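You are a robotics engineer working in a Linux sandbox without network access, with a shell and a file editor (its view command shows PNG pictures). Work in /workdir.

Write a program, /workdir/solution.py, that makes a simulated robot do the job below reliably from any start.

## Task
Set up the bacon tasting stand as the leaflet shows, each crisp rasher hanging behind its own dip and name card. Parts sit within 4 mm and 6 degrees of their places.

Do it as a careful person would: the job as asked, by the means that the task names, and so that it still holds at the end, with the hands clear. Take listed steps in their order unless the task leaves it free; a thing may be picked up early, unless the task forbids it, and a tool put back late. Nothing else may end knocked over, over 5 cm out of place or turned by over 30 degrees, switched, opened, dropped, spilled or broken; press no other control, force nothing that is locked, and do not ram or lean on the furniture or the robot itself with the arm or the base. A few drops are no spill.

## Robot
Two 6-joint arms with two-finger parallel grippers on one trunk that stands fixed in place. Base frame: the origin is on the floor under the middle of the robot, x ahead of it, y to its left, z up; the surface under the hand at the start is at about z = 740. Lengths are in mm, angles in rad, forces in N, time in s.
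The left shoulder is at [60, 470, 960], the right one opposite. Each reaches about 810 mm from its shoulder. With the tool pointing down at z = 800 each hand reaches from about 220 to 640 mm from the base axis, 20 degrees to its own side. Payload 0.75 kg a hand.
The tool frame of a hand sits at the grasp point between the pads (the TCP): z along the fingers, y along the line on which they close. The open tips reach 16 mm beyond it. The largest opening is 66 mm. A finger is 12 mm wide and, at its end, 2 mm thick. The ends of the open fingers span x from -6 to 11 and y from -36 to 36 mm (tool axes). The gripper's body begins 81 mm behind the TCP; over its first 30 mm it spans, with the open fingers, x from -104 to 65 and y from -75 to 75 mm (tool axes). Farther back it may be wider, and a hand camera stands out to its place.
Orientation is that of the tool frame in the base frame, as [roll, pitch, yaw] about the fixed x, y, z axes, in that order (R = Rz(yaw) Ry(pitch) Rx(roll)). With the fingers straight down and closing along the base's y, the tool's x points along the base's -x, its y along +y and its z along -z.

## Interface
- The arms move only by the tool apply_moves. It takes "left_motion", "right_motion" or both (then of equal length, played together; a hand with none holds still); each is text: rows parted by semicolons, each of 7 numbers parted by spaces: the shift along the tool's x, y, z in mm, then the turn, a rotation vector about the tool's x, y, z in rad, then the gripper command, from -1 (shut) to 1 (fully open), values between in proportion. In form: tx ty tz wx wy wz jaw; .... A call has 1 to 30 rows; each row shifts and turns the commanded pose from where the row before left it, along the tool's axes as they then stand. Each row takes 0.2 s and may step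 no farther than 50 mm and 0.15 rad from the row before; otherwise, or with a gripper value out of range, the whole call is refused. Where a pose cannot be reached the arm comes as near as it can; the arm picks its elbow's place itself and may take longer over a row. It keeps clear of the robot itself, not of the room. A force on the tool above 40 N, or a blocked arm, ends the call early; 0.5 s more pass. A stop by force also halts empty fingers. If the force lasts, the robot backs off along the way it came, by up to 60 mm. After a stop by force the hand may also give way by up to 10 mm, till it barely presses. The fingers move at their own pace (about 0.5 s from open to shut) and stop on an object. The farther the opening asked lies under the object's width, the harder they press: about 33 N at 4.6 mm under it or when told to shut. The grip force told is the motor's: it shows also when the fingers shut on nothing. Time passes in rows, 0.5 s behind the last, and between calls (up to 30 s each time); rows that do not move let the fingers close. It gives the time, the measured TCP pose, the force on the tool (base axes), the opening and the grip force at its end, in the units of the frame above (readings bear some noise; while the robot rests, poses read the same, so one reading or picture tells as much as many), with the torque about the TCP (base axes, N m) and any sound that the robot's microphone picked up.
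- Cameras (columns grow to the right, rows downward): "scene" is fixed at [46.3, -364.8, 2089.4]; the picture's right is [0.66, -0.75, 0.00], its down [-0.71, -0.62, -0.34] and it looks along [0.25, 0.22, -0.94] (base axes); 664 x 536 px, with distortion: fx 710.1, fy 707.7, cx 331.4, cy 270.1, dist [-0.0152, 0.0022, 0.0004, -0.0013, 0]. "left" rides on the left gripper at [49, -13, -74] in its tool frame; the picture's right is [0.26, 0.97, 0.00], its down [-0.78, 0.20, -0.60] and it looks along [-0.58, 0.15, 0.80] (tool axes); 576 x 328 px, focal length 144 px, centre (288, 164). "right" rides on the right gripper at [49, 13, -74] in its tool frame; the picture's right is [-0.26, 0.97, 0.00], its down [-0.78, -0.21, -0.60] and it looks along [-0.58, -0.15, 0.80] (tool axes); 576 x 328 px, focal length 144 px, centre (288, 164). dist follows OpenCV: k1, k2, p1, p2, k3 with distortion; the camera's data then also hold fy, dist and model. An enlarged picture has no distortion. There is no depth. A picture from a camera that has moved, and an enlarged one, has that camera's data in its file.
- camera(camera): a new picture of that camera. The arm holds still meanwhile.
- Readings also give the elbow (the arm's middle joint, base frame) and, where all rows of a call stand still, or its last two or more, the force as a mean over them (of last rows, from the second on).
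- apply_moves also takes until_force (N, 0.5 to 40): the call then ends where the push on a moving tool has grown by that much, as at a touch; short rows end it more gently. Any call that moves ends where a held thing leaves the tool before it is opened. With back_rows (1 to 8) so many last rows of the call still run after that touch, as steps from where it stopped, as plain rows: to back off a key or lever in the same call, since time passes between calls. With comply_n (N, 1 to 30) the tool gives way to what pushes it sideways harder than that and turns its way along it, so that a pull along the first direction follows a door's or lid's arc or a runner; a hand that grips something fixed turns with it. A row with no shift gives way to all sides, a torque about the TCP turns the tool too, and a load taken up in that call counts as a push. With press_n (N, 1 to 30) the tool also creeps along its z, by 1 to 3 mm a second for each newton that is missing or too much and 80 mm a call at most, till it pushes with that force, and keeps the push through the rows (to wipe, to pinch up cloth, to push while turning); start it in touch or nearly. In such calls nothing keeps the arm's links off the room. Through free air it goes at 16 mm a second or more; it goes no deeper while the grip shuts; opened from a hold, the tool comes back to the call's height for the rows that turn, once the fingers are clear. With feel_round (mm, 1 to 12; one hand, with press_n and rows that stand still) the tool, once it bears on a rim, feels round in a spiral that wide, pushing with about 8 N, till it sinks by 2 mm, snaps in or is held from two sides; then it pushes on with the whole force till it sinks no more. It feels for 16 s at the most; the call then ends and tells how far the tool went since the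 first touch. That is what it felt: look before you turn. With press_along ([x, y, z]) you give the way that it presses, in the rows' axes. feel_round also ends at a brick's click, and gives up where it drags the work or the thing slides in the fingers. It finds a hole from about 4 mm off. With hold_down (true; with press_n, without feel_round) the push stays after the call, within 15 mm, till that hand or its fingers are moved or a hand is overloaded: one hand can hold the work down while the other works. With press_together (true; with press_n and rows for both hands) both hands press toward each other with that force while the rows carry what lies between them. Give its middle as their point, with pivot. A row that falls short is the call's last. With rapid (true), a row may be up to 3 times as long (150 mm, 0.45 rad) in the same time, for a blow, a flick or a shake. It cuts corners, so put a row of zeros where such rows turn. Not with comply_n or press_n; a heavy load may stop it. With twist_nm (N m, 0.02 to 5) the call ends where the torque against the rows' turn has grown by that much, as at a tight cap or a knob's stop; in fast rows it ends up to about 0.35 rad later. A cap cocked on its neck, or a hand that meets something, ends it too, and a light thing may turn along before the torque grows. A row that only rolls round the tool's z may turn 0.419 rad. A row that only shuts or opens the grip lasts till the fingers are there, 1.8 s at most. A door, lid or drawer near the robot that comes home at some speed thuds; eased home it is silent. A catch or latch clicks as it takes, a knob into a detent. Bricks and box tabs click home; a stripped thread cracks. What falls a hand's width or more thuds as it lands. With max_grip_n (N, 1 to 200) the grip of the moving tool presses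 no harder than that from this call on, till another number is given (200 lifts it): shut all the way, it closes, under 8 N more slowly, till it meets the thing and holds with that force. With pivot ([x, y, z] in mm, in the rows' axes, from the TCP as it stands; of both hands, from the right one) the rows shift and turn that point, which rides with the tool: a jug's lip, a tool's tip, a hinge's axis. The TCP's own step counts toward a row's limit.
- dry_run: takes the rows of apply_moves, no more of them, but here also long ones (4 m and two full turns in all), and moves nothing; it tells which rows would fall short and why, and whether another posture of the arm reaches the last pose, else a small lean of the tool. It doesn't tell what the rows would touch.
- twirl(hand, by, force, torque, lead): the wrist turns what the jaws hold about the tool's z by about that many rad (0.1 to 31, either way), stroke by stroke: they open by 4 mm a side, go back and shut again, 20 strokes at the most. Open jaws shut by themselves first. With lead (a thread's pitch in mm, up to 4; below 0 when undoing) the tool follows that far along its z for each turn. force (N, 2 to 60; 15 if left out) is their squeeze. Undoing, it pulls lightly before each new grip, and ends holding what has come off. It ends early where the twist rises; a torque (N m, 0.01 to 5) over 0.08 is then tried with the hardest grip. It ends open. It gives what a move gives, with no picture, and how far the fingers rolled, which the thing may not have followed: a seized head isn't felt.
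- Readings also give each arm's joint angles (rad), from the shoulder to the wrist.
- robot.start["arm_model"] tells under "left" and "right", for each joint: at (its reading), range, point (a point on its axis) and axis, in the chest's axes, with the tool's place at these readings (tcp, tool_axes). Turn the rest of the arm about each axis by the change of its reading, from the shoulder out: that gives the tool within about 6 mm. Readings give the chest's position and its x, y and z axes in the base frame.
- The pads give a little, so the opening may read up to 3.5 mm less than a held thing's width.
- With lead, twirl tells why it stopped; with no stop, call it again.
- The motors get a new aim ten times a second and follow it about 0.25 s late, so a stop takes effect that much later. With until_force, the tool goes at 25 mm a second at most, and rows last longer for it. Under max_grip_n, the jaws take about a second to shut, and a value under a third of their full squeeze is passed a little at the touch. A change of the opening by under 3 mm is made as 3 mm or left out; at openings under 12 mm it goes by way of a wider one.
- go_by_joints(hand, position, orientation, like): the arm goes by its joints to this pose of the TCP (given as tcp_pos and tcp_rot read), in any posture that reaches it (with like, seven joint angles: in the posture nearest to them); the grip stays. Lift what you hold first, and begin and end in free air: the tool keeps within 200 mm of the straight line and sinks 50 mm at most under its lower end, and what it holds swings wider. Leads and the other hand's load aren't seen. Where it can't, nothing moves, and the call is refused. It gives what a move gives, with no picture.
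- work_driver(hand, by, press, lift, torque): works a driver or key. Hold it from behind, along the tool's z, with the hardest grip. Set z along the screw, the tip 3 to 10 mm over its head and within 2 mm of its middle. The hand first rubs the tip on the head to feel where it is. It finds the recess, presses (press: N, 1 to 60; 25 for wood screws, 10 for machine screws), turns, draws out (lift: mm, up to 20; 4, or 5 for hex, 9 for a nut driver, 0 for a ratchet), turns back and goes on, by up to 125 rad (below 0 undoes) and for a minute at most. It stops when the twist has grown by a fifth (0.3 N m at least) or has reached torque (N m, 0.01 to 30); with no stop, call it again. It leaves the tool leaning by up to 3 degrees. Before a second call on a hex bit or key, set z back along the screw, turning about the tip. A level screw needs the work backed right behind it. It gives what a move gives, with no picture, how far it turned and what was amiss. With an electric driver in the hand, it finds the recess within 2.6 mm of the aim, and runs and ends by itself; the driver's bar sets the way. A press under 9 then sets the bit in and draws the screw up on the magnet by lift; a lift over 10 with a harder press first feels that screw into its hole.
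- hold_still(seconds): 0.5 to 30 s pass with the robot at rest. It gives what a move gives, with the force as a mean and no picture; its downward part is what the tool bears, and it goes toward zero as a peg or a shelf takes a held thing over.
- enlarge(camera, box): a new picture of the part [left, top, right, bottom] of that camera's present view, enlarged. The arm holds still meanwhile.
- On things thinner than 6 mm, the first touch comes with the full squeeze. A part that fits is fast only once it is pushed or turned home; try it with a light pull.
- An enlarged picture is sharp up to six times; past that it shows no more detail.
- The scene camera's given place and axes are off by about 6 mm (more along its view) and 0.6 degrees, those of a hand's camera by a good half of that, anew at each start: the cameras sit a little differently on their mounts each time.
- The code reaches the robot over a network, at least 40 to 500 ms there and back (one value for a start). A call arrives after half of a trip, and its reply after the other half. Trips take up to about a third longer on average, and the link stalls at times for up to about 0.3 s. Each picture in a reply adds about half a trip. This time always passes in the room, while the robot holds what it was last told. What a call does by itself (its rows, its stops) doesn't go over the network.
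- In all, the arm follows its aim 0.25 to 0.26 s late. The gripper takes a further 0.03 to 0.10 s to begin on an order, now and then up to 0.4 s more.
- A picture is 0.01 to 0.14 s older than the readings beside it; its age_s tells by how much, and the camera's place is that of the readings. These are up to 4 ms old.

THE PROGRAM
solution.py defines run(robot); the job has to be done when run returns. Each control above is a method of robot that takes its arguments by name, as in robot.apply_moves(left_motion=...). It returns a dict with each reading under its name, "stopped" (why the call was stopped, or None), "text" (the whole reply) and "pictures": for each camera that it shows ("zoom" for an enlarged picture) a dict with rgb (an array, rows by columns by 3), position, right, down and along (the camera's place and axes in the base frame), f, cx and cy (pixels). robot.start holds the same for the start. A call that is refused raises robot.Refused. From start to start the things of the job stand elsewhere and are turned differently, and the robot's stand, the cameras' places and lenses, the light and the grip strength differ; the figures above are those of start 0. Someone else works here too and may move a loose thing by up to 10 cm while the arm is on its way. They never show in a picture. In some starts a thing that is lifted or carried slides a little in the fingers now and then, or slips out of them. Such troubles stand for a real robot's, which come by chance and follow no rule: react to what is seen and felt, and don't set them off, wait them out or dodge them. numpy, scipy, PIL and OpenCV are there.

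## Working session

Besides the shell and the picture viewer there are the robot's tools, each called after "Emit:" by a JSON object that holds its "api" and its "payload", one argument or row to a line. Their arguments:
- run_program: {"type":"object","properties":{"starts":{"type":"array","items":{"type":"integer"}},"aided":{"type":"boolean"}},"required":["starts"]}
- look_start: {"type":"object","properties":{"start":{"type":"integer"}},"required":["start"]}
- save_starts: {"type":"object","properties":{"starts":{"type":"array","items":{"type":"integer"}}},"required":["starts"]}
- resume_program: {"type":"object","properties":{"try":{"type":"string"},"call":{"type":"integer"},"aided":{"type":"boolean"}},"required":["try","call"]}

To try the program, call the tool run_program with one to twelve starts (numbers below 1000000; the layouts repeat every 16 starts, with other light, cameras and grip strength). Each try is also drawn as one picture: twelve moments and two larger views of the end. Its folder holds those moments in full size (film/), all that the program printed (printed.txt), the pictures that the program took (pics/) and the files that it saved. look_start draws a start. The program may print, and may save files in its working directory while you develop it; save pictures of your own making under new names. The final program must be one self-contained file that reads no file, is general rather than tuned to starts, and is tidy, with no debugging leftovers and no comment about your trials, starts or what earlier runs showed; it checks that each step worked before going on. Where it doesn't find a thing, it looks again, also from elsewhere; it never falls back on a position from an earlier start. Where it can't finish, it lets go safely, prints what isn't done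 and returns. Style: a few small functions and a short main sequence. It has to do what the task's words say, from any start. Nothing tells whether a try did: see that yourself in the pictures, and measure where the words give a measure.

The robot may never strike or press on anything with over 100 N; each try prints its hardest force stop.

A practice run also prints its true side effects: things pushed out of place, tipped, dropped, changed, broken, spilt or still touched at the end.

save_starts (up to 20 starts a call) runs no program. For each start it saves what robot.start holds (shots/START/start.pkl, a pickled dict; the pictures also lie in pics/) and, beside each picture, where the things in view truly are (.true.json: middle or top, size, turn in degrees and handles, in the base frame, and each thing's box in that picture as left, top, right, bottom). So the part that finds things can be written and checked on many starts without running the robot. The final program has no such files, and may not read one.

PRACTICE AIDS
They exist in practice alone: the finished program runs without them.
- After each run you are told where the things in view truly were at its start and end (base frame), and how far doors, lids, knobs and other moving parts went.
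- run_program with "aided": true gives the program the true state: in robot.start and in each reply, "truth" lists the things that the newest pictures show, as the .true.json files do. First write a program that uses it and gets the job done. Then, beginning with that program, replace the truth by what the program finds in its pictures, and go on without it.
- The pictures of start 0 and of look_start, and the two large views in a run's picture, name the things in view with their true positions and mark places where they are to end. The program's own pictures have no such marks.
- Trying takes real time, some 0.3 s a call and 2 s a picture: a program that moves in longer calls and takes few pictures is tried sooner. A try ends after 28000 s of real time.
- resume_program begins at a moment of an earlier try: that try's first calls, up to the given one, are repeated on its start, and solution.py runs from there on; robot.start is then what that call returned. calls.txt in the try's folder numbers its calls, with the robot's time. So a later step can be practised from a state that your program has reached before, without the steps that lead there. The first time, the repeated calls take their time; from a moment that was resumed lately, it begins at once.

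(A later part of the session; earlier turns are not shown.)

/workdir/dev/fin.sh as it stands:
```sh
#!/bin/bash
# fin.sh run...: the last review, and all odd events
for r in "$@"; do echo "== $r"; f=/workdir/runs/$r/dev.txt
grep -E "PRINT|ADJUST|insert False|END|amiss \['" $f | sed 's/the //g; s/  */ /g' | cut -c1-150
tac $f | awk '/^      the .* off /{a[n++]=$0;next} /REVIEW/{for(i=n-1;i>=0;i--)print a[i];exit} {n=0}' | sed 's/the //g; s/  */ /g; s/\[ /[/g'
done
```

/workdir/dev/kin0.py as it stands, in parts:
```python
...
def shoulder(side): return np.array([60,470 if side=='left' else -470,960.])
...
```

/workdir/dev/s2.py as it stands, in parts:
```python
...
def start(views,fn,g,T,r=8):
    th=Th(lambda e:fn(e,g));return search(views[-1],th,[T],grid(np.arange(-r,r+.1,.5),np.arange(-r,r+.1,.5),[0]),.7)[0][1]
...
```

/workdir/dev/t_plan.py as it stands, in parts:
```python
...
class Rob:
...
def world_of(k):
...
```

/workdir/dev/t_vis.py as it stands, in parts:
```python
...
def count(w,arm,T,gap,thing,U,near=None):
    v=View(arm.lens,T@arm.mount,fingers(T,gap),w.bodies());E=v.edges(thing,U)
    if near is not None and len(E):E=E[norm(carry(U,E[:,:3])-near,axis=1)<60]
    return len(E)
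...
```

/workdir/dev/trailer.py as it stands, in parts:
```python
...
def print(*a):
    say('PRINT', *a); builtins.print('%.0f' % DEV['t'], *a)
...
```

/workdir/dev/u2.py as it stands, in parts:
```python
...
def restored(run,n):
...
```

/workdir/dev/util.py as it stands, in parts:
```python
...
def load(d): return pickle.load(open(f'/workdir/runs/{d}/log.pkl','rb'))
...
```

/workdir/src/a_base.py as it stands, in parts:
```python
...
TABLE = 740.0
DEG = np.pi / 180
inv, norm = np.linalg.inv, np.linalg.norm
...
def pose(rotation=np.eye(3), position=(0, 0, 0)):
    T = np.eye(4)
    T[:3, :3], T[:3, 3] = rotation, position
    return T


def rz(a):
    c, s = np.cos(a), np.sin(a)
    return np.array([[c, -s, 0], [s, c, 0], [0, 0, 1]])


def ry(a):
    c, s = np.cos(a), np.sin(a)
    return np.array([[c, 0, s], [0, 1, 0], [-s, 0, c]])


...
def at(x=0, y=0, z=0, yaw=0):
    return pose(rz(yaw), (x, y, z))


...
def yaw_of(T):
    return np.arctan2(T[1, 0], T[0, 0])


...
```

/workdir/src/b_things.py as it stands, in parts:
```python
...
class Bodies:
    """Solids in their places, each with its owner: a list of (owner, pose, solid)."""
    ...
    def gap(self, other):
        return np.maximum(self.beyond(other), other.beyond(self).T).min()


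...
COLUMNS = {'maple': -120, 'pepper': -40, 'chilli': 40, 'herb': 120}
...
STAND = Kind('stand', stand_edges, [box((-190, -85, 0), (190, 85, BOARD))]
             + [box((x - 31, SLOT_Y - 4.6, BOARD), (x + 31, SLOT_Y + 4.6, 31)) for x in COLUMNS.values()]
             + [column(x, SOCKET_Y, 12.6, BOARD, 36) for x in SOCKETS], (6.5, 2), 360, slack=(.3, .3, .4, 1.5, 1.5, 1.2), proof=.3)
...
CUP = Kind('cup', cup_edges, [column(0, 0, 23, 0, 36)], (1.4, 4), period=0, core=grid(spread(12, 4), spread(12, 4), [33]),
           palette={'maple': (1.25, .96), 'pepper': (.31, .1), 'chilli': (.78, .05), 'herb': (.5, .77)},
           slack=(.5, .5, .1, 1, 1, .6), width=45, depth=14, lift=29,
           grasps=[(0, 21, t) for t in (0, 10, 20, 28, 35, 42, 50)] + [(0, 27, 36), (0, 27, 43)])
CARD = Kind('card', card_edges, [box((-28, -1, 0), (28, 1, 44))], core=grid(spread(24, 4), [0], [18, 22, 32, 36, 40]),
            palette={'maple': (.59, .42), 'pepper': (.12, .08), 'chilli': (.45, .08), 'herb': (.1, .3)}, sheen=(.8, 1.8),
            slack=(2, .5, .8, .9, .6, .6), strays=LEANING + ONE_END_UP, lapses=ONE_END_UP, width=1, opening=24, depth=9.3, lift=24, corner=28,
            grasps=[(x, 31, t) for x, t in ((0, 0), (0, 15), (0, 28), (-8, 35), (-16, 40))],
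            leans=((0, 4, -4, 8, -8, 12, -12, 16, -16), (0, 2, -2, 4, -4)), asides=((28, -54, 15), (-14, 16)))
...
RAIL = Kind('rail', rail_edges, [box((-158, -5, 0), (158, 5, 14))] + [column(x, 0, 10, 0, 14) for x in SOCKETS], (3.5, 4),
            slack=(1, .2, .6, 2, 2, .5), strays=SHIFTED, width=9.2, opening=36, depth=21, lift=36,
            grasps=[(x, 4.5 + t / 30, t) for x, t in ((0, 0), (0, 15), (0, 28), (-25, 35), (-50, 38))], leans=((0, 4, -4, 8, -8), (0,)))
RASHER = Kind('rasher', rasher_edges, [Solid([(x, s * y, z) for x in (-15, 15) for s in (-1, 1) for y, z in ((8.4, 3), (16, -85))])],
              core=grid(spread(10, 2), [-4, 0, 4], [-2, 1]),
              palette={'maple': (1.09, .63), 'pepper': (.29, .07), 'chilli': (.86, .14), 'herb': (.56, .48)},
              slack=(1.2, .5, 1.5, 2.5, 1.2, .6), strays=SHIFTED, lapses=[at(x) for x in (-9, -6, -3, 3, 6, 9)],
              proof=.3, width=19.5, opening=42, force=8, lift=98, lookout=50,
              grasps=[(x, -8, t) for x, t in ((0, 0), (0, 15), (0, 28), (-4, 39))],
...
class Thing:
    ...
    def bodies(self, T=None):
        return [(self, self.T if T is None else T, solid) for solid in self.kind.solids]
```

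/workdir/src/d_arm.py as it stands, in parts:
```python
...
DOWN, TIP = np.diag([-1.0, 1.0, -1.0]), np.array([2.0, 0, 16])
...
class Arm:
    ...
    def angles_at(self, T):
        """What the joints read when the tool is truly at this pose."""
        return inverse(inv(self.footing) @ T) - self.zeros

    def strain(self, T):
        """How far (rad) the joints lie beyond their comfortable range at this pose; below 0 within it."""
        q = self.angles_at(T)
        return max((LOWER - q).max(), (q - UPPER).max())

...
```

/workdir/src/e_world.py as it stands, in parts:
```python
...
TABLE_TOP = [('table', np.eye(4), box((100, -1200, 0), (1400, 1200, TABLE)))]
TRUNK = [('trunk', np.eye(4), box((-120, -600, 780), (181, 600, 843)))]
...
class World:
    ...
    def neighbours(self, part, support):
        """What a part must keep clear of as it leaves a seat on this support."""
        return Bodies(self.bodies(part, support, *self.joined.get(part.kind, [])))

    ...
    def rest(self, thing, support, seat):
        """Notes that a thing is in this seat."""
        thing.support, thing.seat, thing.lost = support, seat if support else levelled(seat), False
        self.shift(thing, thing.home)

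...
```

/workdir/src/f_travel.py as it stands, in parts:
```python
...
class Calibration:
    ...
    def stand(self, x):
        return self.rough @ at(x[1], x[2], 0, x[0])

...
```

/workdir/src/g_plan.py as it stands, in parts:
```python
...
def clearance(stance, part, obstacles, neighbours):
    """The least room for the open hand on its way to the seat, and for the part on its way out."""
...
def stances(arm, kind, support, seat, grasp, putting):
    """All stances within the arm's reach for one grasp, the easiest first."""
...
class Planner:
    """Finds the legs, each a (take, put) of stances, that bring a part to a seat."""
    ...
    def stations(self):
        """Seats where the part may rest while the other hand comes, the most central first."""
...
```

```bash
cd /workdir; ls runs/033_start25 | grep -v "^v[0-9]"; cat /tmp/reach.txt; cd dev; ./fin.sh 033_start25 033_start27 033_start28 033_start29
```

```text
calls.txt
dev.txt
film
film.png
log.pkl
pics
printed.txt
solution.py
0 (16, 0) 14s  maple rasher t28~0~8(3+6)
0 (0, 16) 10s  maple rasher t39~5~0(6+3)
0 (0, -16) 12s  maple rasher t15~0~8(1+7)
0 (-16, 0) 15s  | NO the rail | NO the rail | NO the rail | NO the rail
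1 (16, 0) 18s  maple rasher t39~5~15(5+10)
1 (0, 16) 9s  maple rasher t39~0~15(4+10)
1 (0, -16) 15s  maple rasher t39~5~8(6+7)
1 (-16, 0) 12s  maple rasher t39~5~8(5+6)
2 (16, 0) 13s  maple rasher t28~0~15(2+10) pepper rasher t15~0~8(1+7)
2 (0, 16) 13s  maple rasher t28~0~15(2+10) pepper rasher t15~0~8(1+7)
2 (0, -16) 13s  maple rasher t28~0~8(2+7)
2 (-16, 0) 31s  maple rasher t28~0~8(3+7)
3 (16, 0) 88s  | NO the maple cup | NO the maple cup | NO the maple cup | NO the maple cup | NO the rail | NO the rail | NO the rail | NO the rail
3 (0, 16) 12s 
3 (0, -16) 20s 
3 (-16, 0) 7s 
4 (16, 0) 8s 
4 (0, 16) 7s 
4 (0, -16) 5s 
4 (-16, 0) 8s  | NO the rail | NO the rail | NO the rail | NO the rail
5 (16, 0) 16s  maple rasher t39~5~15(5+9)
5 (0, 16) 11s  maple rasher t39~0~8(4+8)
5 (0, -16) 17s  maple rasher t39~5~0(6+6)
5 (-16, 0) 17s  | NO the rail | NO the rail | NO the rail | NO the rail maple rasher t39~5~0(5+6)
6 (16, 0) 30s  maple card t40~12~0(8+2)
6 (0, 16) 22s 
6 (0, -16) 22s 
6 (-16, 0) 20s 
7 (16, 0) 20s  maple rasher t28~0~15(1+9)
7 (0, 16) 12s  maple rasher t28~0~15(1+9)
7 (0, -16) 16s  maple rasher t28~0~8(1+6)
7 (-16, 0) 15s  maple rasher t28~0~8(2+6)
8 (16, 0) 40s  | NO the pepper cup | NO the pepper cup | NO the pepper cup | NO the pepper cup maple card t28~16~4(8+5) pepper card t28~16~4(8+5) | NO the chilli card | NO the chilli card | NO the chilli card | NO the chilli card
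8 (0, 16) 30s  maple card t35~12~2(7+5) pepper card t40~8~2(6+5) chilli card t40~8~4(6+5)
8 (0, -16) 33s  | NO the pepper cup | NO the pepper cup | NO the pepper cup | NO the pepper cup maple card t15~12~0(7+3)
8 (-16, 0) 19s 
9 (16, 0) 21s  maple card t28~12~0(7+1) maple rasher t28~0~8(2+6)
9 (0, 16) 7s  maple rasher t28~0~8(3+6)
9 (0, -16) 24s  maple card t28~8~0(6+1)
9 (-16, 0) 10s 
10 (16, 0) 14s  | NO the maple rasher pepper rasher t39~0~0(4+6) | NO the maple rasher | NO the maple rasher | NO the maple rasher
10 (0, 16) 7s 
10 (0, -16) 9s  maple rasher t39~0~8(4+8) pepper rasher t28~0~0(2+6)
10 (-16, 0) 7s  maple rasher t39~0~8(4+8)
11 (16, 0) 15s 
11 (0, 16) 14s 
11 (0, -16) 15s 
11 (-16, 0) 13s 
12 (16, 0) 13s 
12 (0, 16) 13s 
12 (0, -16) 7s 
12 (-16, 0) 13s 
13 (16, 0) 15s  | NO the herb cup | NO the herb cup | NO the herb cup | NO the herb cup
13 (0, 16) 15s 
13 (0, -16) 19s 
13 (-16, 0) 14s 
14 (16, 0) 10s 
14 (0, 16) 9s 
14 (0, -16) 12s 
14 (-16, 0) 11s 
15 (16, 0) 19s 
15 (0, 16) 15s 
15 (0, -16) 15s 
15 (-16, 0) 15s 
== 033_start25
 481.9 #177 PRINT left arm was stopped: stopped in row 6 (left hand): held thing left tool; commanded pose is now measured one
1065.2 #401 PRINT second post is not where it was
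1419.2 #530 insert False 0 (array([0.1, 0.2, 5.8]), 'gap', 20.0)
1568.5 #592 REVIEW v065_review amiss ['pepper rasher'] stand [0. 0. 0.] 
1584.2 #596 ADJUST pepper rasher off [2.7 1. 0.2] lean 1.3
1627.2 #614 PRINT stand is set up
1627.2 #614 END cpu 134
 rail off [0. 0. 0.] lean 0.4 true [-0.2 0. 0. ]/0 
 maple rasher off [1.7 1.2 0.1] lean 1.6 true [2.6 0.8 0. ]/0 
 pepper rasher off [0.5 0.9 0.1] lean 1.3 true [0.7 1.3 0. ]/0 
 chilli rasher off [1.8 1.1 0.3] lean 1.0 true [0.8 0.9 0. ]/0 
 herb rasher off [0.6 0.4 0.1] lean 0.4 true [0.9 0.4 0. ]/0
== 033_start27
 536.2 #227 PRINT pepper cup is not where it was
1263.9 #551 PRINT stand is set up
1263.9 #551 END cpu 123
 rail off [0. 0. 0.] lean 0.9 true [-0.4 0.1 0. ]/0 
 maple rasher off [0.4 0.6 0.1] lean 0.8 true [0.3 -0.1 0. ]/0 
 pepper rasher off [-1.6 0.8 0. ] lean 2.3 true [-1.5 0.3 0. ]/0 
 chilli rasher off [1.6 -0.3 0.1] lean 2.2 true [0.7 -1.1 0. ]/0 
 herb rasher off [1. 0.9 0. ] lean 0.0 true [0.9 -0.6 0. ]/0
== 033_start28
1222.5 #510 PRINT stand is set up
1222.5 #510 END cpu 111
 rail off [0. 0. 0.] lean 1.1 true [0.3 1.1 0. ]/0 
 maple rasher off [0.7 0.7 -0.1] lean 1.8 true [2.1 0.8 0. ]/0 
 pepper rasher off [1.1 0.7 -0. ] lean 1.2 true [1.2 1. 0. ]/0 
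 chilli rasher off [1.9 -0.2 0.1] lean 1.1 true [1.4 -0.7 0. ]/0 
 herb rasher off [-0.6 0.6 0. ] lean 0.3 true [0.5 0.5 0. ]/0
== 033_start29
 441.1 #165 insert False 0 (array([ 1. , -2.1, 12.7]), 'gap', 44.6)
 459.5 #175 insert False 1.5 (array([ 1. , -1.5, 11.8]), 'gap', 44.6)
 470.5 #181 insert False -1.5 (array([ 1.7, -3.7, 14.6]), 'gap', 44.6)
1540.8 #620 REVIEW v066_review amiss ['maple rasher', 'herb rasher'] stand [0. 0. 0.] 
1558.1 #625 ADJUST maple rasher off [ 3.4 0.5 -0.3] lean 0.4
1613.3 #647 ADJUST herb rasher off [ 2.4 1.3 -0.3] lean 0.1
1648.2 #663 PRINT stand is set up
1648.2 #663 END cpu 124
 rail off [0. 0. 0.] lean 1.2 true [-0.2 0. 0. ]/0 
 maple rasher off [0.6 0.7 -0.3] lean 0.7 true [-0.3 0.3 0. ]/0 
 pepper rasher off [2.1 0.2 -0.4] lean 1.6 true [2.8 0.4 0. ]/0 
 chilli rasher off [1.8 1.4 -0.1] lean 1.8 true [0.9 1.6 0. ]/0 
 herb rasher off [-0.5 1.4 -0.3] lean 0.1 true [-0.1 0.7 0. ]/0
```

```bash
cd /workdir/dev; cat > u7.py <<'E'
from lib import *
import json
np.set_printoptions(precision=1,suppress=True,linewidth=200)
for run in sorted(glob.glob('/workdir/runs/03[1-3]*')):
    k=int(run.split('start')[1]);run=run.split('/')[-1]
    a=pickle.load(open(glob.glob(f'/workdir/runs/{run}/v001_*.pkl')[0],'rb'))['truth']
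    fs=glob.glob(f'/workdir/shots/{k%16}/pics/*scene*.true.json')
    if fs:
        b=json.load(open(fs[0]));b=b if isinstance(b,list) else b.get('things',b)
    else:
        b=pickle.load(open(sorted(glob.glob(f'/workdir/runs/02[25]_start{k%16}/v001_*.pkl'))[0],'rb'))['truth']
    P,Q=[],[]
    for t in a:
        u=[u for u in b if u['name']==t['name']]
        if len(u)==1:P.append(t['centre'][:2]);Q.append((u[0].get('centre') or u[0]['middle'])[:2])
    P,Q=np.array(P),np.array(Q);p,q=P-P.mean(0),Q-Q.mean(0);ang=np.arctan2((q[:,0]*p[:,1]-q[:,1]*p[:,0]).sum(),(p*q).sum())
    R=rz(ang)[:2,:2];print(k,'turn %.1f'%(ang/DEG),'shift at origin',P.mean(0)-R@Q.mean(0),'mean',P.mean(0)-Q.mean(0),'resid %.1f'%abs(p-q@R.T).max())
E
python3 u7.py
```

```text
17 turn 0.0 shift at origin [ 0.  -0.2] mean [ 0.  -0.1] resid 0.9
19 turn -0.1 shift at origin [-0.2  0.6] mean [-0.3 -0.1] resid 0.7
20 turn 0.0 shift at origin [0. 0.] mean [0. 0.] resid 0.0
26 turn 0.0 shift at origin [-0.1  0.1] mean [-0.1  0.3] resid 0.8
21 turn 0.0 shift at origin [0.1 0.3] mean [0.1 0.4] resid 0.9
22 turn 0.0 shift at origin [0. 0.] mean [0. 0.] resid 0.0
23 turn 0.0 shift at origin [0. 0.] mean [0. 0.] resid 0.0
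25 turn 0.0 shift at origin [0. 0.] mean [0. 0.] resid 0.0
25 turn 0.0 shift at origin [0. 0.] mean [0. 0.] resid 0.0
27 turn 0.0 shift at origin [0. 0.] mean [0. 0.] resid 0.0
28 turn 0.0 shift at origin [0. 0.] mean [0. 0.] resid 0.0
29 turn 0.0 shift at origin [0. 0.] mean [0. 0.] resid 0.0
```

```bash
cd /workdir/dev; cat > u8.py <<'E'
from t_plan import *
np.set_printoptions(precision=1,suppress=True,linewidth=200)
def setup(k,sh,kind,label):
    w=world_of(k)
    for t in w.things:
        if not t.support:w.rest(t,None,at(*sh)@t.T)
    for step in w.steps:
        for p in step:
            if p.kind is kind and p.label==label:part=p
        if step[0].kind is kind:break
        for p in step:w.rest(p,w.stand,p.goal)
    for p in step:
        if p is not part:w.rest(p,w.stand,p.goal)
    return w,part
def explain(w,p):
    P=Planner(w,p);print(p,p.T[:3,3],'yaw %.0f'%(yaw_of(p.T)/DEG),'goal',(w.stand.T@p.goal)[:3,3],'stations',len(P.stations()))
    for arm in w.arms:
        for g in p.kind.grasps:
            m=''
            for seat,put in(((p.support,p.seat),False),((w.stand,p.goal),True)):
                S=stances(arm,p.kind,*seat,g,put);nb=w.neighbours(p,seat[0]);m+=' | %d best room %s'%(len(S),round(max([clearance(s,p,P.obstacles,nb) for s in S]),1) if S else '-')
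            if m.count('-  ')<2 and m.count('| 0')<2:print('  ',arm.side,g,m)
if __name__=='__main__':
  for case in [(0,(-16,0),RAIL,''),(4,(-16,0),RAIL,''),(5,(-16,0),RAIL,''),(3,(16,0),RAIL,''),(3,(16,0),CUP,'maple'),(8,(16,0),CUP,'pepper'),(13,(16,0),CUP,'herb'),(8,(16,0),CARD,'chilli'),(10,(16,0),RASHER,'maple')]:
    print(case[:2],end=' ');explain(*setup(*case))
E
python3 u8.py
```

```text
(0, (-16, 0)) the rail [240. -50. 740.] yaw 96 goal [451.9 -81.5 898. ] stations 5
   left (0, 4.5, 0)  | 6 best room -3.8 | 0 best room -
   left (0, 5.0, 15)  | 5 best room -12.1 | 0 best room -
   left (0, 5.433333333333334, 28)  | 4 best room -15.6 | 0 best room -
   left (-25, 5.666666666666667, 35)  | 1 best room -20.3 | 1 best room 40.4
   left (-50, 5.766666666666667, 38)  | 2 best room -23.8 | 1 best room 15.8
   right (0, 4.5, 0)  | 10 best room -3.8 | 2 best room 77.5
   right (0, 5.0, 15)  | 9 best room -6.7 | 1 best room 89.7
   right (0, 5.433333333333334, 28)  | 7 best room -5.0 | 1 best room 72.9
   right (-25, 5.666666666666667, 35)  | 4 best room -1.7 | 1 best room 40.4
   right (-50, 5.766666666666667, 38)  | 4 best room -2.2 | 1 best room 15.8
(4, (-16, 0)) the rail [ 238. -151.  740.] yaw -101 goal [ 456. -148.  898.] stations 5
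   left (0, 5.0, 15)  | 1 best room -27.8 | 0 best room -
   left (0, 5.433333333333334, 28)  | 5 best room -5.8 | 0 best room -
   left (-25, 5.666666666666667, 35)  | 5 best room -0.4 | 0 best room -
   left (-50, 5.766666666666667, 38)  | 5 best room -5.8 | 0 best room -
   right (0, 4.5, 0)  | 8 best room -6.7 | 2 best room 77.5
   right (0, 5.0, 15)  | 5 best room -8.8 | 2 best room 89.7
   right (0, 5.433333333333334, 28)  | 3 best room -5.8 | 1 best room 72.9
   right (-25, 5.666666666666667, 35)  | 3 best room -0.4 | 1 best room 40.4
   right (-50, 5.766666666666667, 38)  | 2 best room -15.2 | 1 best room 15.8
(5, (-16, 0)) the rail [ 241. -144.  740.] yaw -88 goal [498.9 -67.5 898. ] stations 6
   left (0, 5.0, 15)  | 3 best room -16.9 | 0 best room -
   left (0, 5.433333333333334, 28)  | 5 best room -10.3 | 0 best room -
   left (-25, 5.666666666666667, 35)  | 4 best room -12.4 | 0 best room -
   left (-50, 5.766666666666667, 38)  | 2 best room -14.0 | 1 best room 15.8
   right (0, 4.5, 0)  | 9 best room -1.6 | 0 best room -
   right (0, 5.0, 15)  | 7 best room -5.4 | 1 best room 89.7
   right (0, 5.433333333333334, 28)  | 6 best room -6.6 | 1 best room 72.9
   right (-25, 5.666666666666667, 35)  | 6 best room -6.5 | 1 best room 40.4
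   right (-50, 5.766666666666667, 38)  | 6 best room -6.0 | 1 best room 15.8
(3, (16, 0)) the rail [592. -76. 740.] yaw -86 goal [ 442.7 -141.2  898. ] stations 1
   right (0, 4.5, 0)  | 0 best room - | 2 best room 77.5
   right (0, 5.0, 15)  | 0 best room - | 2 best room 85.7
   right (0, 5.433333333333334, 28)  | 0 best room - | 1 best room 72.9
   right (-25, 5.666666666666667, 35)  | 1 best room -0.2 | 1 best room 40.4
   right (-50, 5.766666666666667, 38)  | 2 best room 1.1 | 1 best room 15.8
(3, (16, 0)) the maple cup [732. 153. 740.] yaw 60 goal [393.6 -15.4 748. ] stations 12
   left (0, 21, 0)  | 0 best room - | 22 best room 7.0
   left (0, 21, 10)  | 0 best room - | 14 best room 6.1
   left (0, 21, 20)  | 0 best room - | 12 best room 5.2
   left (0, 21, 28)  | 0 best room - | 12 best room 4.5
   left (0, 21, 35)  | 0 best room - | 10 best room 4.0
   left (0, 21, 42)  | 0 best room - | 9 best room 3.5
   left (0, 21, 50)  | 0 best room - | 8 best room 2.9
   left (0, 27, 36)  | 0 best room - | 10 best room 9.9
   left (0, 27, 43)  | 0 best room - | 9 best room 9.4
   right (0, 21, 0)  | 0 best room - | 21 best room 7.0
   right (0, 21, 10)  | 0 best room - | 21 best room 6.1
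   right (0, 21, 20)  | 0 best room - | 15 best room 5.2
   right (0, 21, 28)  | 0 best room - | 13 best room 4.5
   right (0, 21, 35)  | 0 best room - | 12 best room 4.0
   right (0, 21, 42)  | 0 best room - | 10 best room 3.5
   right (0, 21, 50)  | 0 best room - | 8 best room -0.7
   right (0, 27, 36)  | 0 best room - | 11 best room 9.9
   right (0, 27, 43)  | 0 best room - | 10 best room 9.4
(8, (16, 0)) the pepper cup [670. 101. 740.] yaw 157 goal [ 560.9 -200.5  748. ] stations 12
   left (0, 21, 42)  | 2 best room -4.1 | 0 best room -
   left (0, 21, 50)  | 2 best room -7.7 | 0 best room -
   left (0, 27, 43)  | 4 best room -1.1 | 0 best room -
   right (0, 21, 0)  | 0 best room - | 22 best room 7.0
   right (0, 21, 10)  | 0 best room - | 19 best room 6.1
   right (0, 21, 20)  | 0 best room - | 15 best room 5.2
   right (0, 21, 28)  | 0 best room - | 13 best room 4.5
   right (0, 21, 35)  | 0 best room - | 11 best room 4.0
   right (0, 21, 42)  | 0 best room - | 9 best room 3.5
   right (0, 21, 50)  | 0 best room - | 9 best room 2.9
   right (0, 27, 36)  | 0 best room - | 11 best room 9.9
   right (0, 27, 43)  | 0 best room - | 9 best room 9.4
(13, (16, 0)) the herb cup [712.2 134.2 740. ] yaw 0 goal [ 458.9 -236.1  748. ] stations 12
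   right (0, 21, 0)  | 0 best room - | 22 best room 7.0
   right (0, 21, 10)  | 0 best room - | 21 best room 6.1
   right (0, 21, 20)  | 0 best room - | 21 best room 5.2
   right (0, 21, 28)  | 0 best room - | 18 best room 4.5
   right (0, 21, 35)  | 0 best room - | 18 best room 4.0
   right (0, 21, 42)  | 0 best room - | 16 best room 3.5
   right (0, 21, 50)  | 0 best room - | 14 best room 2.9
   right (0, 27, 36)  | 0 best room - | 18 best room 9.9
   right (0, 27, 43)  | 0 best room - | 16 best room 9.4
(8, (16, 0)) the chilli card [511. 128. 752.] yaw -93 goal [ 594.3 -108.8  762. ] stations 4
   left (0, 31, 0)  | 14 best room 22.0 | 0 best room -
   left (0, 31, 15)  | 13 best room 20.6 | 0 best room -
   left (0, 31, 28)  | 10 best room 19.5 | 0 best room -
   left (-8, 31, 35)  | 9 best room 19.0 | 0 best room -
   left (-16, 31, 40)  | 9 best room 18.6 | 0 best room -
(10, (16, 0)) the maple rasher [ 627. -419.  856.] yaw -8 goal [549.8  52.7 912. ] stations 6
   left (0, -8, 15)  | 0 best room - | 2 best room -1.1
   left (0, -8, 28)  | 0 best room - | 7 best room -1.1
   left (-4, -8, 39)  | 0 best room - | 10 best room 4.7
   right (0, -8, 0)  | 6 best room 4.7 | 0 best room -
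   right (0, -8, 15)  | 9 best room 4.7 | 0 best room -
   right (0, -8, 28)  | 9 best room 4.7 | 0 best room -
   right (-4, -8, 39)  | 6 best room 4.7 | 0 best room -
```

```bash
cd /workdir/dev; cat > u9.py <<'E'
from u2 import *
np.set_printoptions(precision=0,suppress=True,linewidth=200)
NAME={CUP:dict(maple='mustard cup',pepper='barbecue sauce cup',chilli='ketchup cup',herb='herb dip cup'),CARD:{f:f+' name card' for f in COLUMNS},RASHER:{f:'crisp %s rasher'%f for f in COLUMNS},STAND:{'':'walnut tasting stand'},RAIL:{'':'bacon rail'}}
for run in sorted(glob.glob('/workdir/runs/03*')):
    run=run.split('/')[-1];w,views,truth=restored(run,2);m={}
    for t in w.things:
        if t.kind in NAME and t.known:
            c=[x for x in truth if x['name']==NAME[t.kind][t.label]]
            if not c:continue
            c=np.array(c[0]['centre'][:2]);arm=min(w.arms,key=lambda a:norm(c-a.shoulder[:2]))
            m.setdefault(t.kind.name,[]).append(norm(t.T[:2,3]-arm.footing[:2,3])-norm(c-arm.shoulder[:2]))
            if t.kind is RAIL:m['railx']=[t.T[0,3]-c[0]]
    print(run,*['%s %s'%(k,np.array(v)) for k,v in m.items()],'elbow zeros',[round(a.zeros[2]/DEG,1) for a in w.arms])
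E
python3 u9.py
```

```text
030_start0 stand [7.] cup [4. 4. 4. 4.] card [4. 5. 4. 4.] rail [4.] railx [7.] rasher [10. 10. 11. 11.] elbow zeros [np.float64(-0.3), np.float64(-0.3)]
030_start10 stand [-1.] cup [ 1. -0.  2.  2.] card [1. 2. 1. 2.] rail [-2.] railx [1.] rasher [2. 2. 2. 2.] elbow zeros [np.float64(-0.1), np.float64(0.3)]
030_start2 stand [-2.] cup [5. 4. 5. 5.] card [5. 5. 5. 4.] rail [-2.] railx [2.] rasher [-0. -0. -0. -0.] elbow zeros [np.float64(-0.1), np.float64(-0.6)]
030_start8 stand [-1.] cup [8. 8. 7. 9.] card [7. 7. 7. 6.] rail [-1.] railx [-0.] rasher [-2. -2. -2. -3.] elbow zeros [np.float64(-0.2), np.float64(0.3)]
031_start17 stand [-4.] cup [-3. -5. -5. -3.] card [-4. -4. -4. -4.] rail [-4.] railx [-2.] rasher [-2. -1. -1. -1.] elbow zeros [np.float64(-0.2), np.float64(0.2)]
031_start19 stand [3.] cup [4. 4. 2. 4.] card [2. 2. 2. 2.] rail [3.] railx [4.] rasher [7. 7. 8. 7.] elbow zeros [np.float64(0.5), np.float64(-0.1)]
031_start20 stand [7.] cup [-1. -2.  0.  7.] card [-0.  0. -0.  0.] rail [4.] railx [5.] rasher [12. 11. 11. 11.] elbow zeros [np.float64(0.0), np.float64(-0.3)]
031_start26 stand [-2.] cup [ 2. -1.  2.  1.] card [1. 1. 1. 1.] rail [-3.] railx [0.] rasher [1. 1. 1. 1.] elbow zeros [np.float64(-0.1), np.float64(0.2)]
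032_start21 stand [-6.] cup [4. 5. 4. 5.] card [3. 4. 4. 4.] rail [-3.] railx [-6.] rasher [-10. -10. -10. -10.] elbow zeros [np.float64(-0.1), np.float64(-0.2)]
032_start22 stand [-7.] cup [2. 3. 2. 4.] card [166.   3.   4.   3.] rail [-5.] railx [-5.] rasher [-8. -9. -9. -9.] elbow zeros [np.float64(0.2), np.float64(-0.5)]
032_start23 stand [5.] cup [-7. -7. -7. -6.] card [-7. -7. -7. -7.] rail [4.] railx [2.] rasher [9. 9. 9. 9.] elbow zeros [np.float64(-0.4), np.float64(-0.8)]
032_start25 stand [-3.] cup [15. 19. 18. 19.] card [19. 18. 19. 18.] rail [-2.] railx [4.] rasher [-5. -5. -5. -5.] elbow zeros [np.float64(-0.2), np.float64(0.4)]
033_start25 stand [-3.] cup [15. 20. 18. 19.] card [19. 18. 19. 18.] rail [-2.] railx [4.] rasher [-5. -6. -5. -6.] elbow zeros [np.float64(-0.2), np.float64(0.4)]
033_start27 stand [-3.] cup [-1. -1. -1. -1.] card [-1. -1. -0. -1.] rail [-4.] railx [-3.] rasher [-4. -4. -4. -4.] elbow zeros [np.float64(-0.3), np.float64(-0.0)]
033_start28 stand [0.] cup [2. 3. 1. 2.] card [2. 2. 2. 2.] rail [0.] railx [1.] rasher [2. 2. 2. 2.] elbow zeros [np.float64(-0.3), np.float64(0.2)]
033_start29 stand [2.] cup [4. 5. 4. 5.] card [4. 4. 4. 4.] rail [1.] railx [4.] rasher [6. 6. 6. 5.] elbow zeros [np.float64(0.2), np.float64(0.1)]
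```

```bash
cd /workdir/dev; grep -E "CALIBRATED|inspect the|TAKE|fit the card holder|fit the post block" ../runs/033_start25/dev.txt | sed 's/the //g; s/  */ /g; s/array//g; s/v0[0-9a-z_]*//' | cut -c1-250 | head -50; grep -A7 SURVEY ../runs/033_start25/dev.txt | head -18 | cut -c1-120
```

```text
 245.6 #90 CALIBRATED (([-1.7, -0.2, -0.2, 1.2, -5.5, 2. ]), ([0. , 0.1, 0.4]), ([-1.2, 3.2, -1.1]), ([ 0.2, 0.1, -0.1, -1.6, 0.7, -1.7])) (([-2.2, -0.3, 0.4, 2.8, 1.8, 4.4]), ([0.3, 0.1, 0. ]), ([ 0.1, -5.3, 3.6]), ([ 0.1, -0.1, -0.1, 2. , -0.3, -2.
 280.9 #100 inspect herb cup  est-true [16.6 -5.7 0.6] yaw 0.0 tilt 0 off [-578.5 -74.4 -7.4] lean 0.2
 280.9 #100 TAKE herb cup left corner 0 tilt 10 lean 0 slope 0.0 cost 0.4 at [398.1 338.9 740. ] on None cpu 76
 321.6 #119 inspect herb cup  est-true [ 7.3 -8.9 0.6] yaw 0.0 tilt 0 off [-240. 0.9 0.9] lean 0.2
 355.5 #127 inspect herb cup  est-true [ 7.1 -8.5 0.3] yaw 0.0 tilt 0 off [-240.3 1.3 0.6] lean 0.3
 355.5 #127 TAKE herb cup right corner 0 tilt 10 lean 0 slope 0.0 cost 1.1 at [449. -3.7 747.8] on stand cpu 78
 390.6 #144 inspect herb cup  est-true [ 1.5 -8.3 0.4] yaw 0.0 tilt 0 off [-0.3 0.4 0.6] lean 0.4
 414.5 #150 inspect pepper cup  est-true [ 17.3 -11.2 1.6] yaw 0.0 tilt 0 off [-436.9 85.2 -6.3] lean 0.3
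 414.5 #150 TAKE pepper cup left corner 0 tilt 36 lean 0 slope 0.0 cost 1.5 at [558.9 347. 740. ] on None cpu 79
 458.6 #170 inspect pepper cup  est-true [ 4.8 -7. 0.5] yaw 0.0 tilt 0 off [1.3 0.5 0.4] lean 0.2
 471.9 #173 inspect chilli cup  est-true [14.2 -7.7 0.4] yaw 0.0 tilt 0 off [-419.6 -16.8 -8.6] lean 0.2
 471.9 #173 TAKE chilli cup left corner 0 tilt 10 lean 0 slope 0.0 cost 0.4 at [449.1 257.1 740. ] on None cpu 85
 522.7 #189 inspect maple cup  est-true [ 8. -13.1 0.5] yaw 0.0 tilt 0 off [-23.9 162.6 -7.5] lean 0.0
 522.7 #189 TAKE maple cup left corner 0 tilt 43 lean 0 slope 0.0 cost 4.3 at [613. 10.5 740. ] on None cpu 93
 564.7 #209 inspect maple cup  est-true [ 7.2 -7.5 0.7] yaw 0.0 tilt 0 off [ 0.5 -0.4 0.7] lean 0.3
 577.5 #212 inspect chilli cup  est-true [14.5 -7.4 0.5] yaw 0.0 tilt 0 off [-420.8 -21.9 -6.9] lean 0.2
 577.5 #212 TAKE chilli cup left corner 0 tilt 0 lean 0 slope 0.0 cost 0.0 at [447.1 258.9 740. ] on None cpu 99
 617.4 #232 inspect chilli cup  est-true [10.6 -6.3 0.3] yaw 0.0 tilt 0 off [-279.5 -48.3 -7.4] lean 0.1
 650.6 #239 inspect chilli cup  est-true [10.6 -6.5 -0. ] yaw 0.0 tilt 0 off [-279.3 -48.2 -7.7] lean 0.2
 650.6 #239 TAKE chilli cup right corner 0 tilt 36 lean 0 slope 0.0 cost 2.4 at [410. 120. 740.] on None cpu 101
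 698.9 #262 inspect chilli cup  est-true [ 3.4 -7.9 0.1] yaw 0.0 tilt 0 off [-0.2 0.5 1.2] lean 0.1
 727.3 #270 fit card holder 0.95 [-0.3 0.3 -0.1] [ 0. 0.1 -0.1]
 727.3 #270 inspect herb card  est-true [12.7 -9.9 0.3] yaw -1.9 tilt 0 off [-437. 112.2 -9.7] lean 0.1
 727.3 #270 TAKE herb card left corner 0 tilt 0 lean 0 slope 0.0 cost 0.5 at [518.8 189.3 751.9] on card holder cpu 104
 768.9 #289 inspect herb card  est-true [ 7.6 -6.8 -0.1] yaw -1.9 tilt 0 off [-239.8 0.1 0.5] lean 0.1
 802.0 #297 inspect herb card  est-true [ 7.9 -6.4 -0. ] yaw -1.1 tilt 0 off [-239.8 0.4 0.2] lean 0.6
 802.0 #297 TAKE herb card right corner 0 tilt 0 lean 0 slope 0.0 cost 0.9 at [393.5 0.6 761.8] on stand cpu 105
 851.0 #319 inspect herb card  est-true [ 2.2 -5.7 0.2] yaw -0.7 tilt 0 off [0.9 0.1 0.4] lean 0.1
 878.8 #325 fit card holder 0.72 [-2.7 0.1 0.3] [-0.3 -0.1 -0. ]
 878.8 #325 inspect chilli card  est-true [ 13.4 -13.8 0.7] yaw -1.9 tilt 0 off [-360.9 207.2 -9.8] lean 0.3
 878.8 #325 TAKE chilli card left corner 0 tilt 40 lean 0 slope 0.0 cost 3.1 at [614.9 185.7 752.3] on card holder cpu 108
 932.2 #349 inspect chilli card  est-true [ 2.5 -6. -0.2] yaw -1.5 tilt 0 off [0.2 0.1 0.3] lean 0.1
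 943.1 #353 fit card holder 0.79 [-2.6 -0.6 -0.2] [ 0. -0.1 -0.1]
 943.1 #353 inspect maple card  est-true [ 13.7 -14.5 0.2] yaw -1.8 tilt 0 off [-204. 256.3 -7.9] lean 0.2
 943.1 #353 TAKE maple card left corner 0 tilt 28 lean 12 slope 0.2 cost 7.5 at [663.6 185.3 751.8] on card holder cpu 110
 983.7 #371 inspect maple card  est-true [ 6.2 -5.5 -0.4] yaw -1.0 tilt 0 off [0.2 0.2 0.1] lean 0.2
 991.8 #374 fit card holder 0.49 [-0.8 -0.2 -2.4] [ 1.2 1.1 -0.3]
 991.8 #374 inspect pepper card  est-true [ 12.7 -11.1 0.3] yaw -1.7 tilt 5 off [-279.5 154.3 -9. ] lean 5.8
 991.8 #374 TAKE pepper card left corner 0 tilt 28 lean 0 slope 0.0 cost 1.5 at [553.4 189.3 752.3] on card holder cpu 111
1033.7 #392 inspect pepper card  est-true [ 4.1 -4.4 -1.7] yaw -0.8 tilt 0 off [-1.5 -0.1 -1.2] lean 1.0
1065.2 #401 fit post block 0.94 [ 1.8 0.1 -0.1] [ 0.3 -0.5 -0. ]
1065.2 #401 inspect second post  est-true [12. -3.3 0.4] yaw 0.0 tilt 0 off [-484.7 -213.8 -4.1] lean 0.6
1092.2 #411 fit post block 0.95 [ 0.2 -0.5 -0.8] [-0.1 0.2 -0.1]
1092.2 #411 inspect first post  est-true [11.2 -4.6 -0.6] yaw 0.0 tilt 0 off [ -96.9 -193.4 -5.1] lean 0.2
1092.2 #411 TAKE first post left corner 0 tilt 25 lean 0 slope 0.0 cost 1.2 at [328.4 150.3 743.2] on post block cpu 115
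1139.7 #431 inspect first post  est-true [ 7.9 -9.5 -0.2] yaw 0.0 tilt 0 off [ 0.2 0.1 -0.3] lean 0.2
1173.0 #438 fit post block 0.96 [ 1.6 -0.2 -1.3] [ 0.1 0.1 -0.1]
1173.0 #438 inspect second post  est-true [12.6 -4.2 -1.1] yaw 0.0 tilt 0 off [-484.7 -214.2 -4.9] lean 0.3
1173.0 #438 TAKE second post right corner 0 tilt 40 lean 0 slope 0.0 cost 2.0 at [311.7 203.2 742.7] on post block cpu 117
1221.1 #457 inspect second post  est-true [-1.7 -8.9 -0.3] yaw 0.0 tilt 1 off [ 0.2 -0.4 -0.7] lean 0.5
  21.3 #8 SURVEY v001_survey lost [] 
      the stand est-true [ 2.5 -0.6  0. ] yaw 0.8 tilt 0 
      the maple cup est-true [3.3 1.8 0. ] yaw 0.0 tilt 0 
      the pepper cup est-true [0.4 2.9 0. ] yaw 0.0 tilt 0 
      the chilli cup est-true [0.9 1.3 0. ] yaw 0.0 tilt 0 
      the herb cup est-true [0.1 1.7 0. ] yaw 0.0 tilt 0 
      the rail est-true [ 1.2 -1.5  0. ] yaw 0.8 tilt 0
  21.3 #12   cal the stand 0.98 [ 0.3 -0.6  6.6] [-0.4 -0.1 -0.1] cam [ 217.2 -213.3 1821.9] f [1088] 
--
 262.2 #96 SURVEY v002_survey lost [] 
      the stand est-true [ 4.6 -8.1  0. ] yaw -1.0 tilt 0 
      the maple cup est-true [  8.1 -11.4   0. ] yaw 0.0 tilt 0 
      the pepper cup est-true [ 15.9 -10.    0. ] yaw 0.0 tilt 0 
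      the chilli cup est-true [14.1 -7.9  0. ] yaw 0.0 tilt 0 
      the herb cup est-true [16.1 -6.1  0. ] yaw 0.0 tilt 0 
      the rail est-true [ 4.4 -4.2  0. ] yaw -0.9 tilt 0
 280.9 #100      fit the herb cup 0.92 [0.5 0.5 0.6] [ 0.2 -0.1  0. ]
--
```

```bash
cd /workdir/dev; python3 -c "
from t_plan import *
m=Rob(0).start['arm_model']
for s in m:
    print(s,[(j['range']) for j in m[s]['joints']] if 'joints' in m[s] else m[s])
"; python3 - <<'E'
import pickle,glob,numpy as np
np.set_printoptions(precision=3,suppress=True,linewidth=200)
R=[r for f in glob.glob('/workdir/runs/03*/log.pkl') for r in pickle.load(open(f,'rb'))['servo']]
Q=np.array([r['q'] for r in R]);W=np.array([r['want'] for r in R]);C=np.array([r['aim'] for r in R])
print(Q.min(0),Q.max(0));print(C.min(0),C.max(0))
for i in np.argsort(-W[:,1])[:12]:print(W[i],Q[i]-W[i],C[i]-W[i],R[i]['load'],R[i]['learn'])
print()
for i in np.argsort(W[:,2])[:12]:print(W[i],Q[i]-W[i],C[i]-W[i],R[i]['load'],R[i]['learn'])
E
```

```text
left {'at': [0.38223, 0.12392, 0.0, 1.58912, 0.00157, 1.4488, 0.37821], 'range': [[-3.05433, 3.05433], [-1.81514, 1.22173], [0.0, 0.0], [0.03491, 3.10669], [-3.05433, 3.05433], [-1.8326, 2.19911], [-3.05433, 3.05433]], 'point': [[60.0, 470.0, -48.0], [60.0, 470.0, 0.0], [60.0, 470.0, 0.0], [149.2, 434.1, 290.3], [332.9, 360.3, 262.0], [424.8, 323.4, 247.8], [422.8, 324.0, 143.1]], 'axis': [[0.0, 0.0, -1.0], [0.3729, 0.9279, 0.0], [0.0, 0.0, 0.0], [0.3729, 0.9279, 0.0], [-0.9185, 0.3692, 0.1417], [0.3727, 0.9279, -0.0015], [0.0193, -0.0061, 0.9998]], 'slides': [False, False, False, False, False, False, False], 'tcp': [421.0, 324.6, 48.1], 'tool_axes': [[-0.9998, 0.0029, 0.0185], [0.0031, 1.0, 0.0061], [-0.0185, 0.0061, -0.9998]]}
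right {'at': [1.07582, 0.42132, 0.0, 1.01037, 0.00262, 1.73276, 1.06622], 'range': [[-3.05433, 3.05433], [-1.81514, 1.22173], [0.0, 0.0], [0.03491, 3.10669], [-3.05433, 3.05433], [-1.8326, 2.19911], [-3.05433, 3.05433]], 'point': [[60.0, -470.0, -48.1], [60.0, -470.0, 0.0], [60.0, -470.0, 0.0], [144.1, -314.2, 249.4], [238.2, -139.9, 277.1], [285.2, -52.7, 291.0], [283.9, -54.7, 186.3]], 'axis': [[0.0, 0.0, 1.0], [-0.88, 0.475, 0.0], [0.0, 0.0, 0.0], [-0.88, 0.475, 0.0], [0.4704, 0.8715, 0.1386], [-0.8802, 0.4747, 0.0025], [-0.0131, -0.0189, -0.9997]], 'slides': [False, False, False, False, False, False, False], 'tcp': [282.7, -56.5, 91.3], 'tool_axes': [[-0.9999, -0.0091, 0.0124], [-0.0093, 0.9998, -0.0188], [-0.0123, -0.0189, -0.9997]]}
[-1.833 -0.69   0.197 -1.744  0.27  -2.73 ] [1.616 1.19  2.798 1.834 2.097 2.567]
[-1.838 -0.689  0.192 -1.734  0.265 -2.724] [1.604 1.181 2.797 1.829 2.089 2.56 ]
[ 0.881  1.191  0.608  0.521  0.826 -0.946] [-0.    -0.     0.004 -0.007  0.004  0.   ] [ 0.    -0.01  -0.012  0.003 -0.005 -0.004] None True
[ 0.881  1.191  0.608  0.521  0.826 -0.946] [-0.    -0.001  0.005  0.003 -0.006  0.002] [ 0.    -0.024 -0.012  0.003 -0.006  0.   ] None True
[ 0.156  1.182  0.561  0.553  1.472 -1.765] [ 0.002 -0.006 -0.002  0.003 -0.011 -0.007] [-0.003 -0.008 -0.006 -0.003  0.004 -0.003] the maple card False
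[-0.285  1.181  0.55  -0.478  1.205  1.43 ] [-0.002  0.002 -0.007  0.003  0.006 -0.002] [ 0.003 -0.007 -0.017  0.     0.004  0.004] None True
[-0.285  1.181  0.55  -0.478  1.205  1.43 ] [-0.002 -0.008  0.008 -0.001 -0.004 -0.004] [ 0.003 -0.007 -0.017  0.003  0.004 -0.004] None True
[ 0.153  1.18   0.563  0.55   1.473 -1.77 ] [ 0.003  0.001 -0.014  0.003 -0.009 -0.   ] [-0.003 -0.008 -0.006 -0.003  0.    -0.003] the maple card False
[ 0.16   1.174  0.565  0.553  1.473 -1.759] [-0.002 -0.003 -0.01   0.002 -0.005 -0.004] [-0.003 -0.008 -0.012  0.003  0.004 -0.003] the maple card False
[ 0.157  1.172  0.567  0.551  1.474 -1.764] [ 0.002  0.002 -0.02   0.003 -0.001  0.001] [-0.003 -0.008 -0.011  0.003  0.004 -0.003] the maple card False
[-1.165  1.166  0.639  0.202  0.768 -0.443] [ 0.002 -0.005  0.004  0.002 -0.006 -0.001] [ 0.    -0.01  -0.005  0.    -0.006 -0.001] the chilli cup False
[-1.163  1.161  0.643  0.204  0.762 -0.443] [-0.    -0.    -0.002 -0.002  0.008  0.   ] [ 0.    -0.024 -0.01   0.    -0.003  0.   ] the chilli cup False
[ 0.883  1.158  0.672  0.531  0.793 -0.957] [-0.002 -0.    -0.014 -0.007  0.007  0.007] [ 0.003 -0.01  -0.012  0.003 -0.006 -0.003] None True
[ 0.883  1.158  0.672  0.531  0.793 -0.957] [-0.002 -0.001 -0.004 -0.002 -0.006 -0.002] [ 0.004 -0.024 -0.008  0.003 -0.007 -0.004] None True

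[ 0.775  1.134  0.206  0.331  1.428 -0.837] [-0.001 -0.012  0.017 -0.001 -0.006 -0.003] [ 0.005 -0.011 -0.005  0.    -0.006 -0.001] the maple rasher False
[ 0.774  1.127  0.206  0.331  1.435 -0.836] [ 0.     0.006 -0.009  0.001 -0.003  0.002] [ 0.005 -0.01  -0.015 -0.003 -0.006 -0.001] the maple rasher True
[ 0.774  1.122  0.223  0.33   1.421 -0.84 ] [ 0.     0.01  -0.019 -0.002  0.006  0.004] [ 0.    -0.023 -0.01   0.    -0.002  0.   ] the maple rasher False
[ 0.733  1.089  0.307  0.264  1.356 -0.812] [-0.     0.004 -0.028 -0.004  0.018  0.   ] [ 0.    -0.023 -0.01   0.    -0.002  0.   ] the maple rasher False
[ 0.731  1.083  0.329  0.266  1.344 -0.82 ] [ 0.003  0.006 -0.022 -0.002  0.012  0.008] [ 0.004 -0.01  -0.015  0.003 -0.005 -0.002] the maple rasher False
[ 0.729  1.063  0.356  0.267  1.338 -0.823] [-0.002 -0.007 -0.005 -0.002 -0.003 -0.001] [ 0.003 -0.008 -0.004  0.    -0.007  0.003] the maple rasher True
[ 0.729  1.063  0.356  0.267  1.338 -0.823] [ 0.    -0.016  0.039 -0.    -0.028 -0.008] [ 0.    -0.038 -0.004  0.    -0.006 -0.003] the maple rasher True
[ 0.729  1.063  0.356  0.267  1.338 -0.823] [-0.002 -0.004 -0.013 -0.     0.007 -0.001] [ 0.003 -0.008 -0.016 -0.003  0.003  0.003] the maple rasher True
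[ 0.729  1.063  0.356  0.267  1.338 -0.823] [-0.     0.012 -0.046 -0.001  0.027  0.003] [ 0.004 -0.008 -0.004  0.003  0.002  0.   ] the maple rasher True
[ 0.729  1.063  0.356  0.267  1.338 -0.823] [ 0.     0.014 -0.02  -0.003  0.007  0.01 ] [ 0.    -0.009 -0.015  0.     0.001  0.003] the maple rasher True
[ 0.773  1.05   0.378  0.346  1.314 -0.892] [ 0.001 -0.004 -0.023 -0.006  0.006  0.002] [ 0.005 -0.037 -0.006  0.003 -0.005 -0.   ] the maple rasher False
[ 0.771  1.034  0.396  0.347  1.312 -0.894] [ 0.     0.024 -0.074 -0.005  0.038  0.014] [ 0.    -0.009 -0.006  0.002 -0.005  0.001] the maple rasher True
```

```bash
cd /workdir/dev; cat > u10.py <<'E'
from u8 import *
w,p=setup(3,(0,0),CUP,'maple');arm=w.arms[0];ob=Bodies(TABLE_TOP+TRUNK)
for g in [(0,21,42),(0,21,50),(0,21,57),(0,21,64),(0,27,43),(0,27,50),(0,27,57),(0,27,64),(0,27,70)]:
    m=''
    for lim in (0,.03):
        best=0
        for r in range(690,790,2):
            x,z,tilt=g;G=at(x,0,z)@pose(ry(-tilt*DEG)@DOWN)@at(*-TIP)
            Ts=[at(60+r,470,TABLE,y)@G for y in(0,np.pi)];T=min(Ts,key=arm.strain)
            if max(arm.strain(T),arm.strain(at(0,0,29)@T))<lim:best=r;room=Bodies(arm.bodies(T,66)).gap(ob);q=arm.angles_at(T)
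        m+=' | %d room %.0f q %s'%(best,room,np.round(q,2).tolist())
    print(g,m)
E
python3 u10.py
```

```text
(0, 21, 42)  | 724 room 17 q [0.0, 1.16, 0.75, 0.0, 0.49, 0.0] | 730 room 17 q [0.0, 1.2, 0.68, 0.0, 0.53, 0.0]
(0, 21, 50)  | 736 room 17 q [0.0, 1.16, 0.84, 0.0, 0.27, 0.0] | 742 room 17 q [0.0, 1.19, 0.77, 0.0, 0.31, 0.0]
(0, 21, 57)  | 0 room 17 q [0.0, 1.19, 0.77, 0.0, 0.31, 0.0] | 0 room 17 q [0.0, 1.19, 0.77, 0.0, 0.31, 0.0]
(0, 21, 64)  | 0 room 17 q [0.0, 1.19, 0.77, 0.0, 0.31, 0.0] | 0 room 17 q [0.0, 1.19, 0.77, 0.0, 0.31, 0.0]
(0, 27, 43)  | 728 room 23 q [0.0, 1.16, 0.74, 0.0, 0.49, 0.0] | 732 room 23 q [0.0, 1.19, 0.69, 0.0, 0.51, 0.0]
(0, 27, 50)  | 740 room 23 q [0.0, 1.17, 0.8, 0.0, 0.3, 0.0] | 744 room 23 q [0.0, 1.19, 0.75, 0.0, 0.33, 0.0]
(0, 27, 57)  | 0 room 23 q [0.0, 1.19, 0.75, 0.0, 0.33, 0.0] | 0 room 23 q [0.0, 1.19, 0.75, 0.0, 0.33, 0.0]
(0, 27, 64)  | 0 room 23 q [0.0, 1.19, 0.75, 0.0, 0.33, 0.0] | 0 room 23 q [0.0, 1.19, 0.75, 0.0, 0.33, 0.0]
(0, 27, 70)  | 0 room 23 q [0.0, 1.19, 0.75, 0.0, 0.33, 0.0] | 0 room 23 q [0.0, 1.19, 0.75, 0.0, 0.33, 0.0]
```

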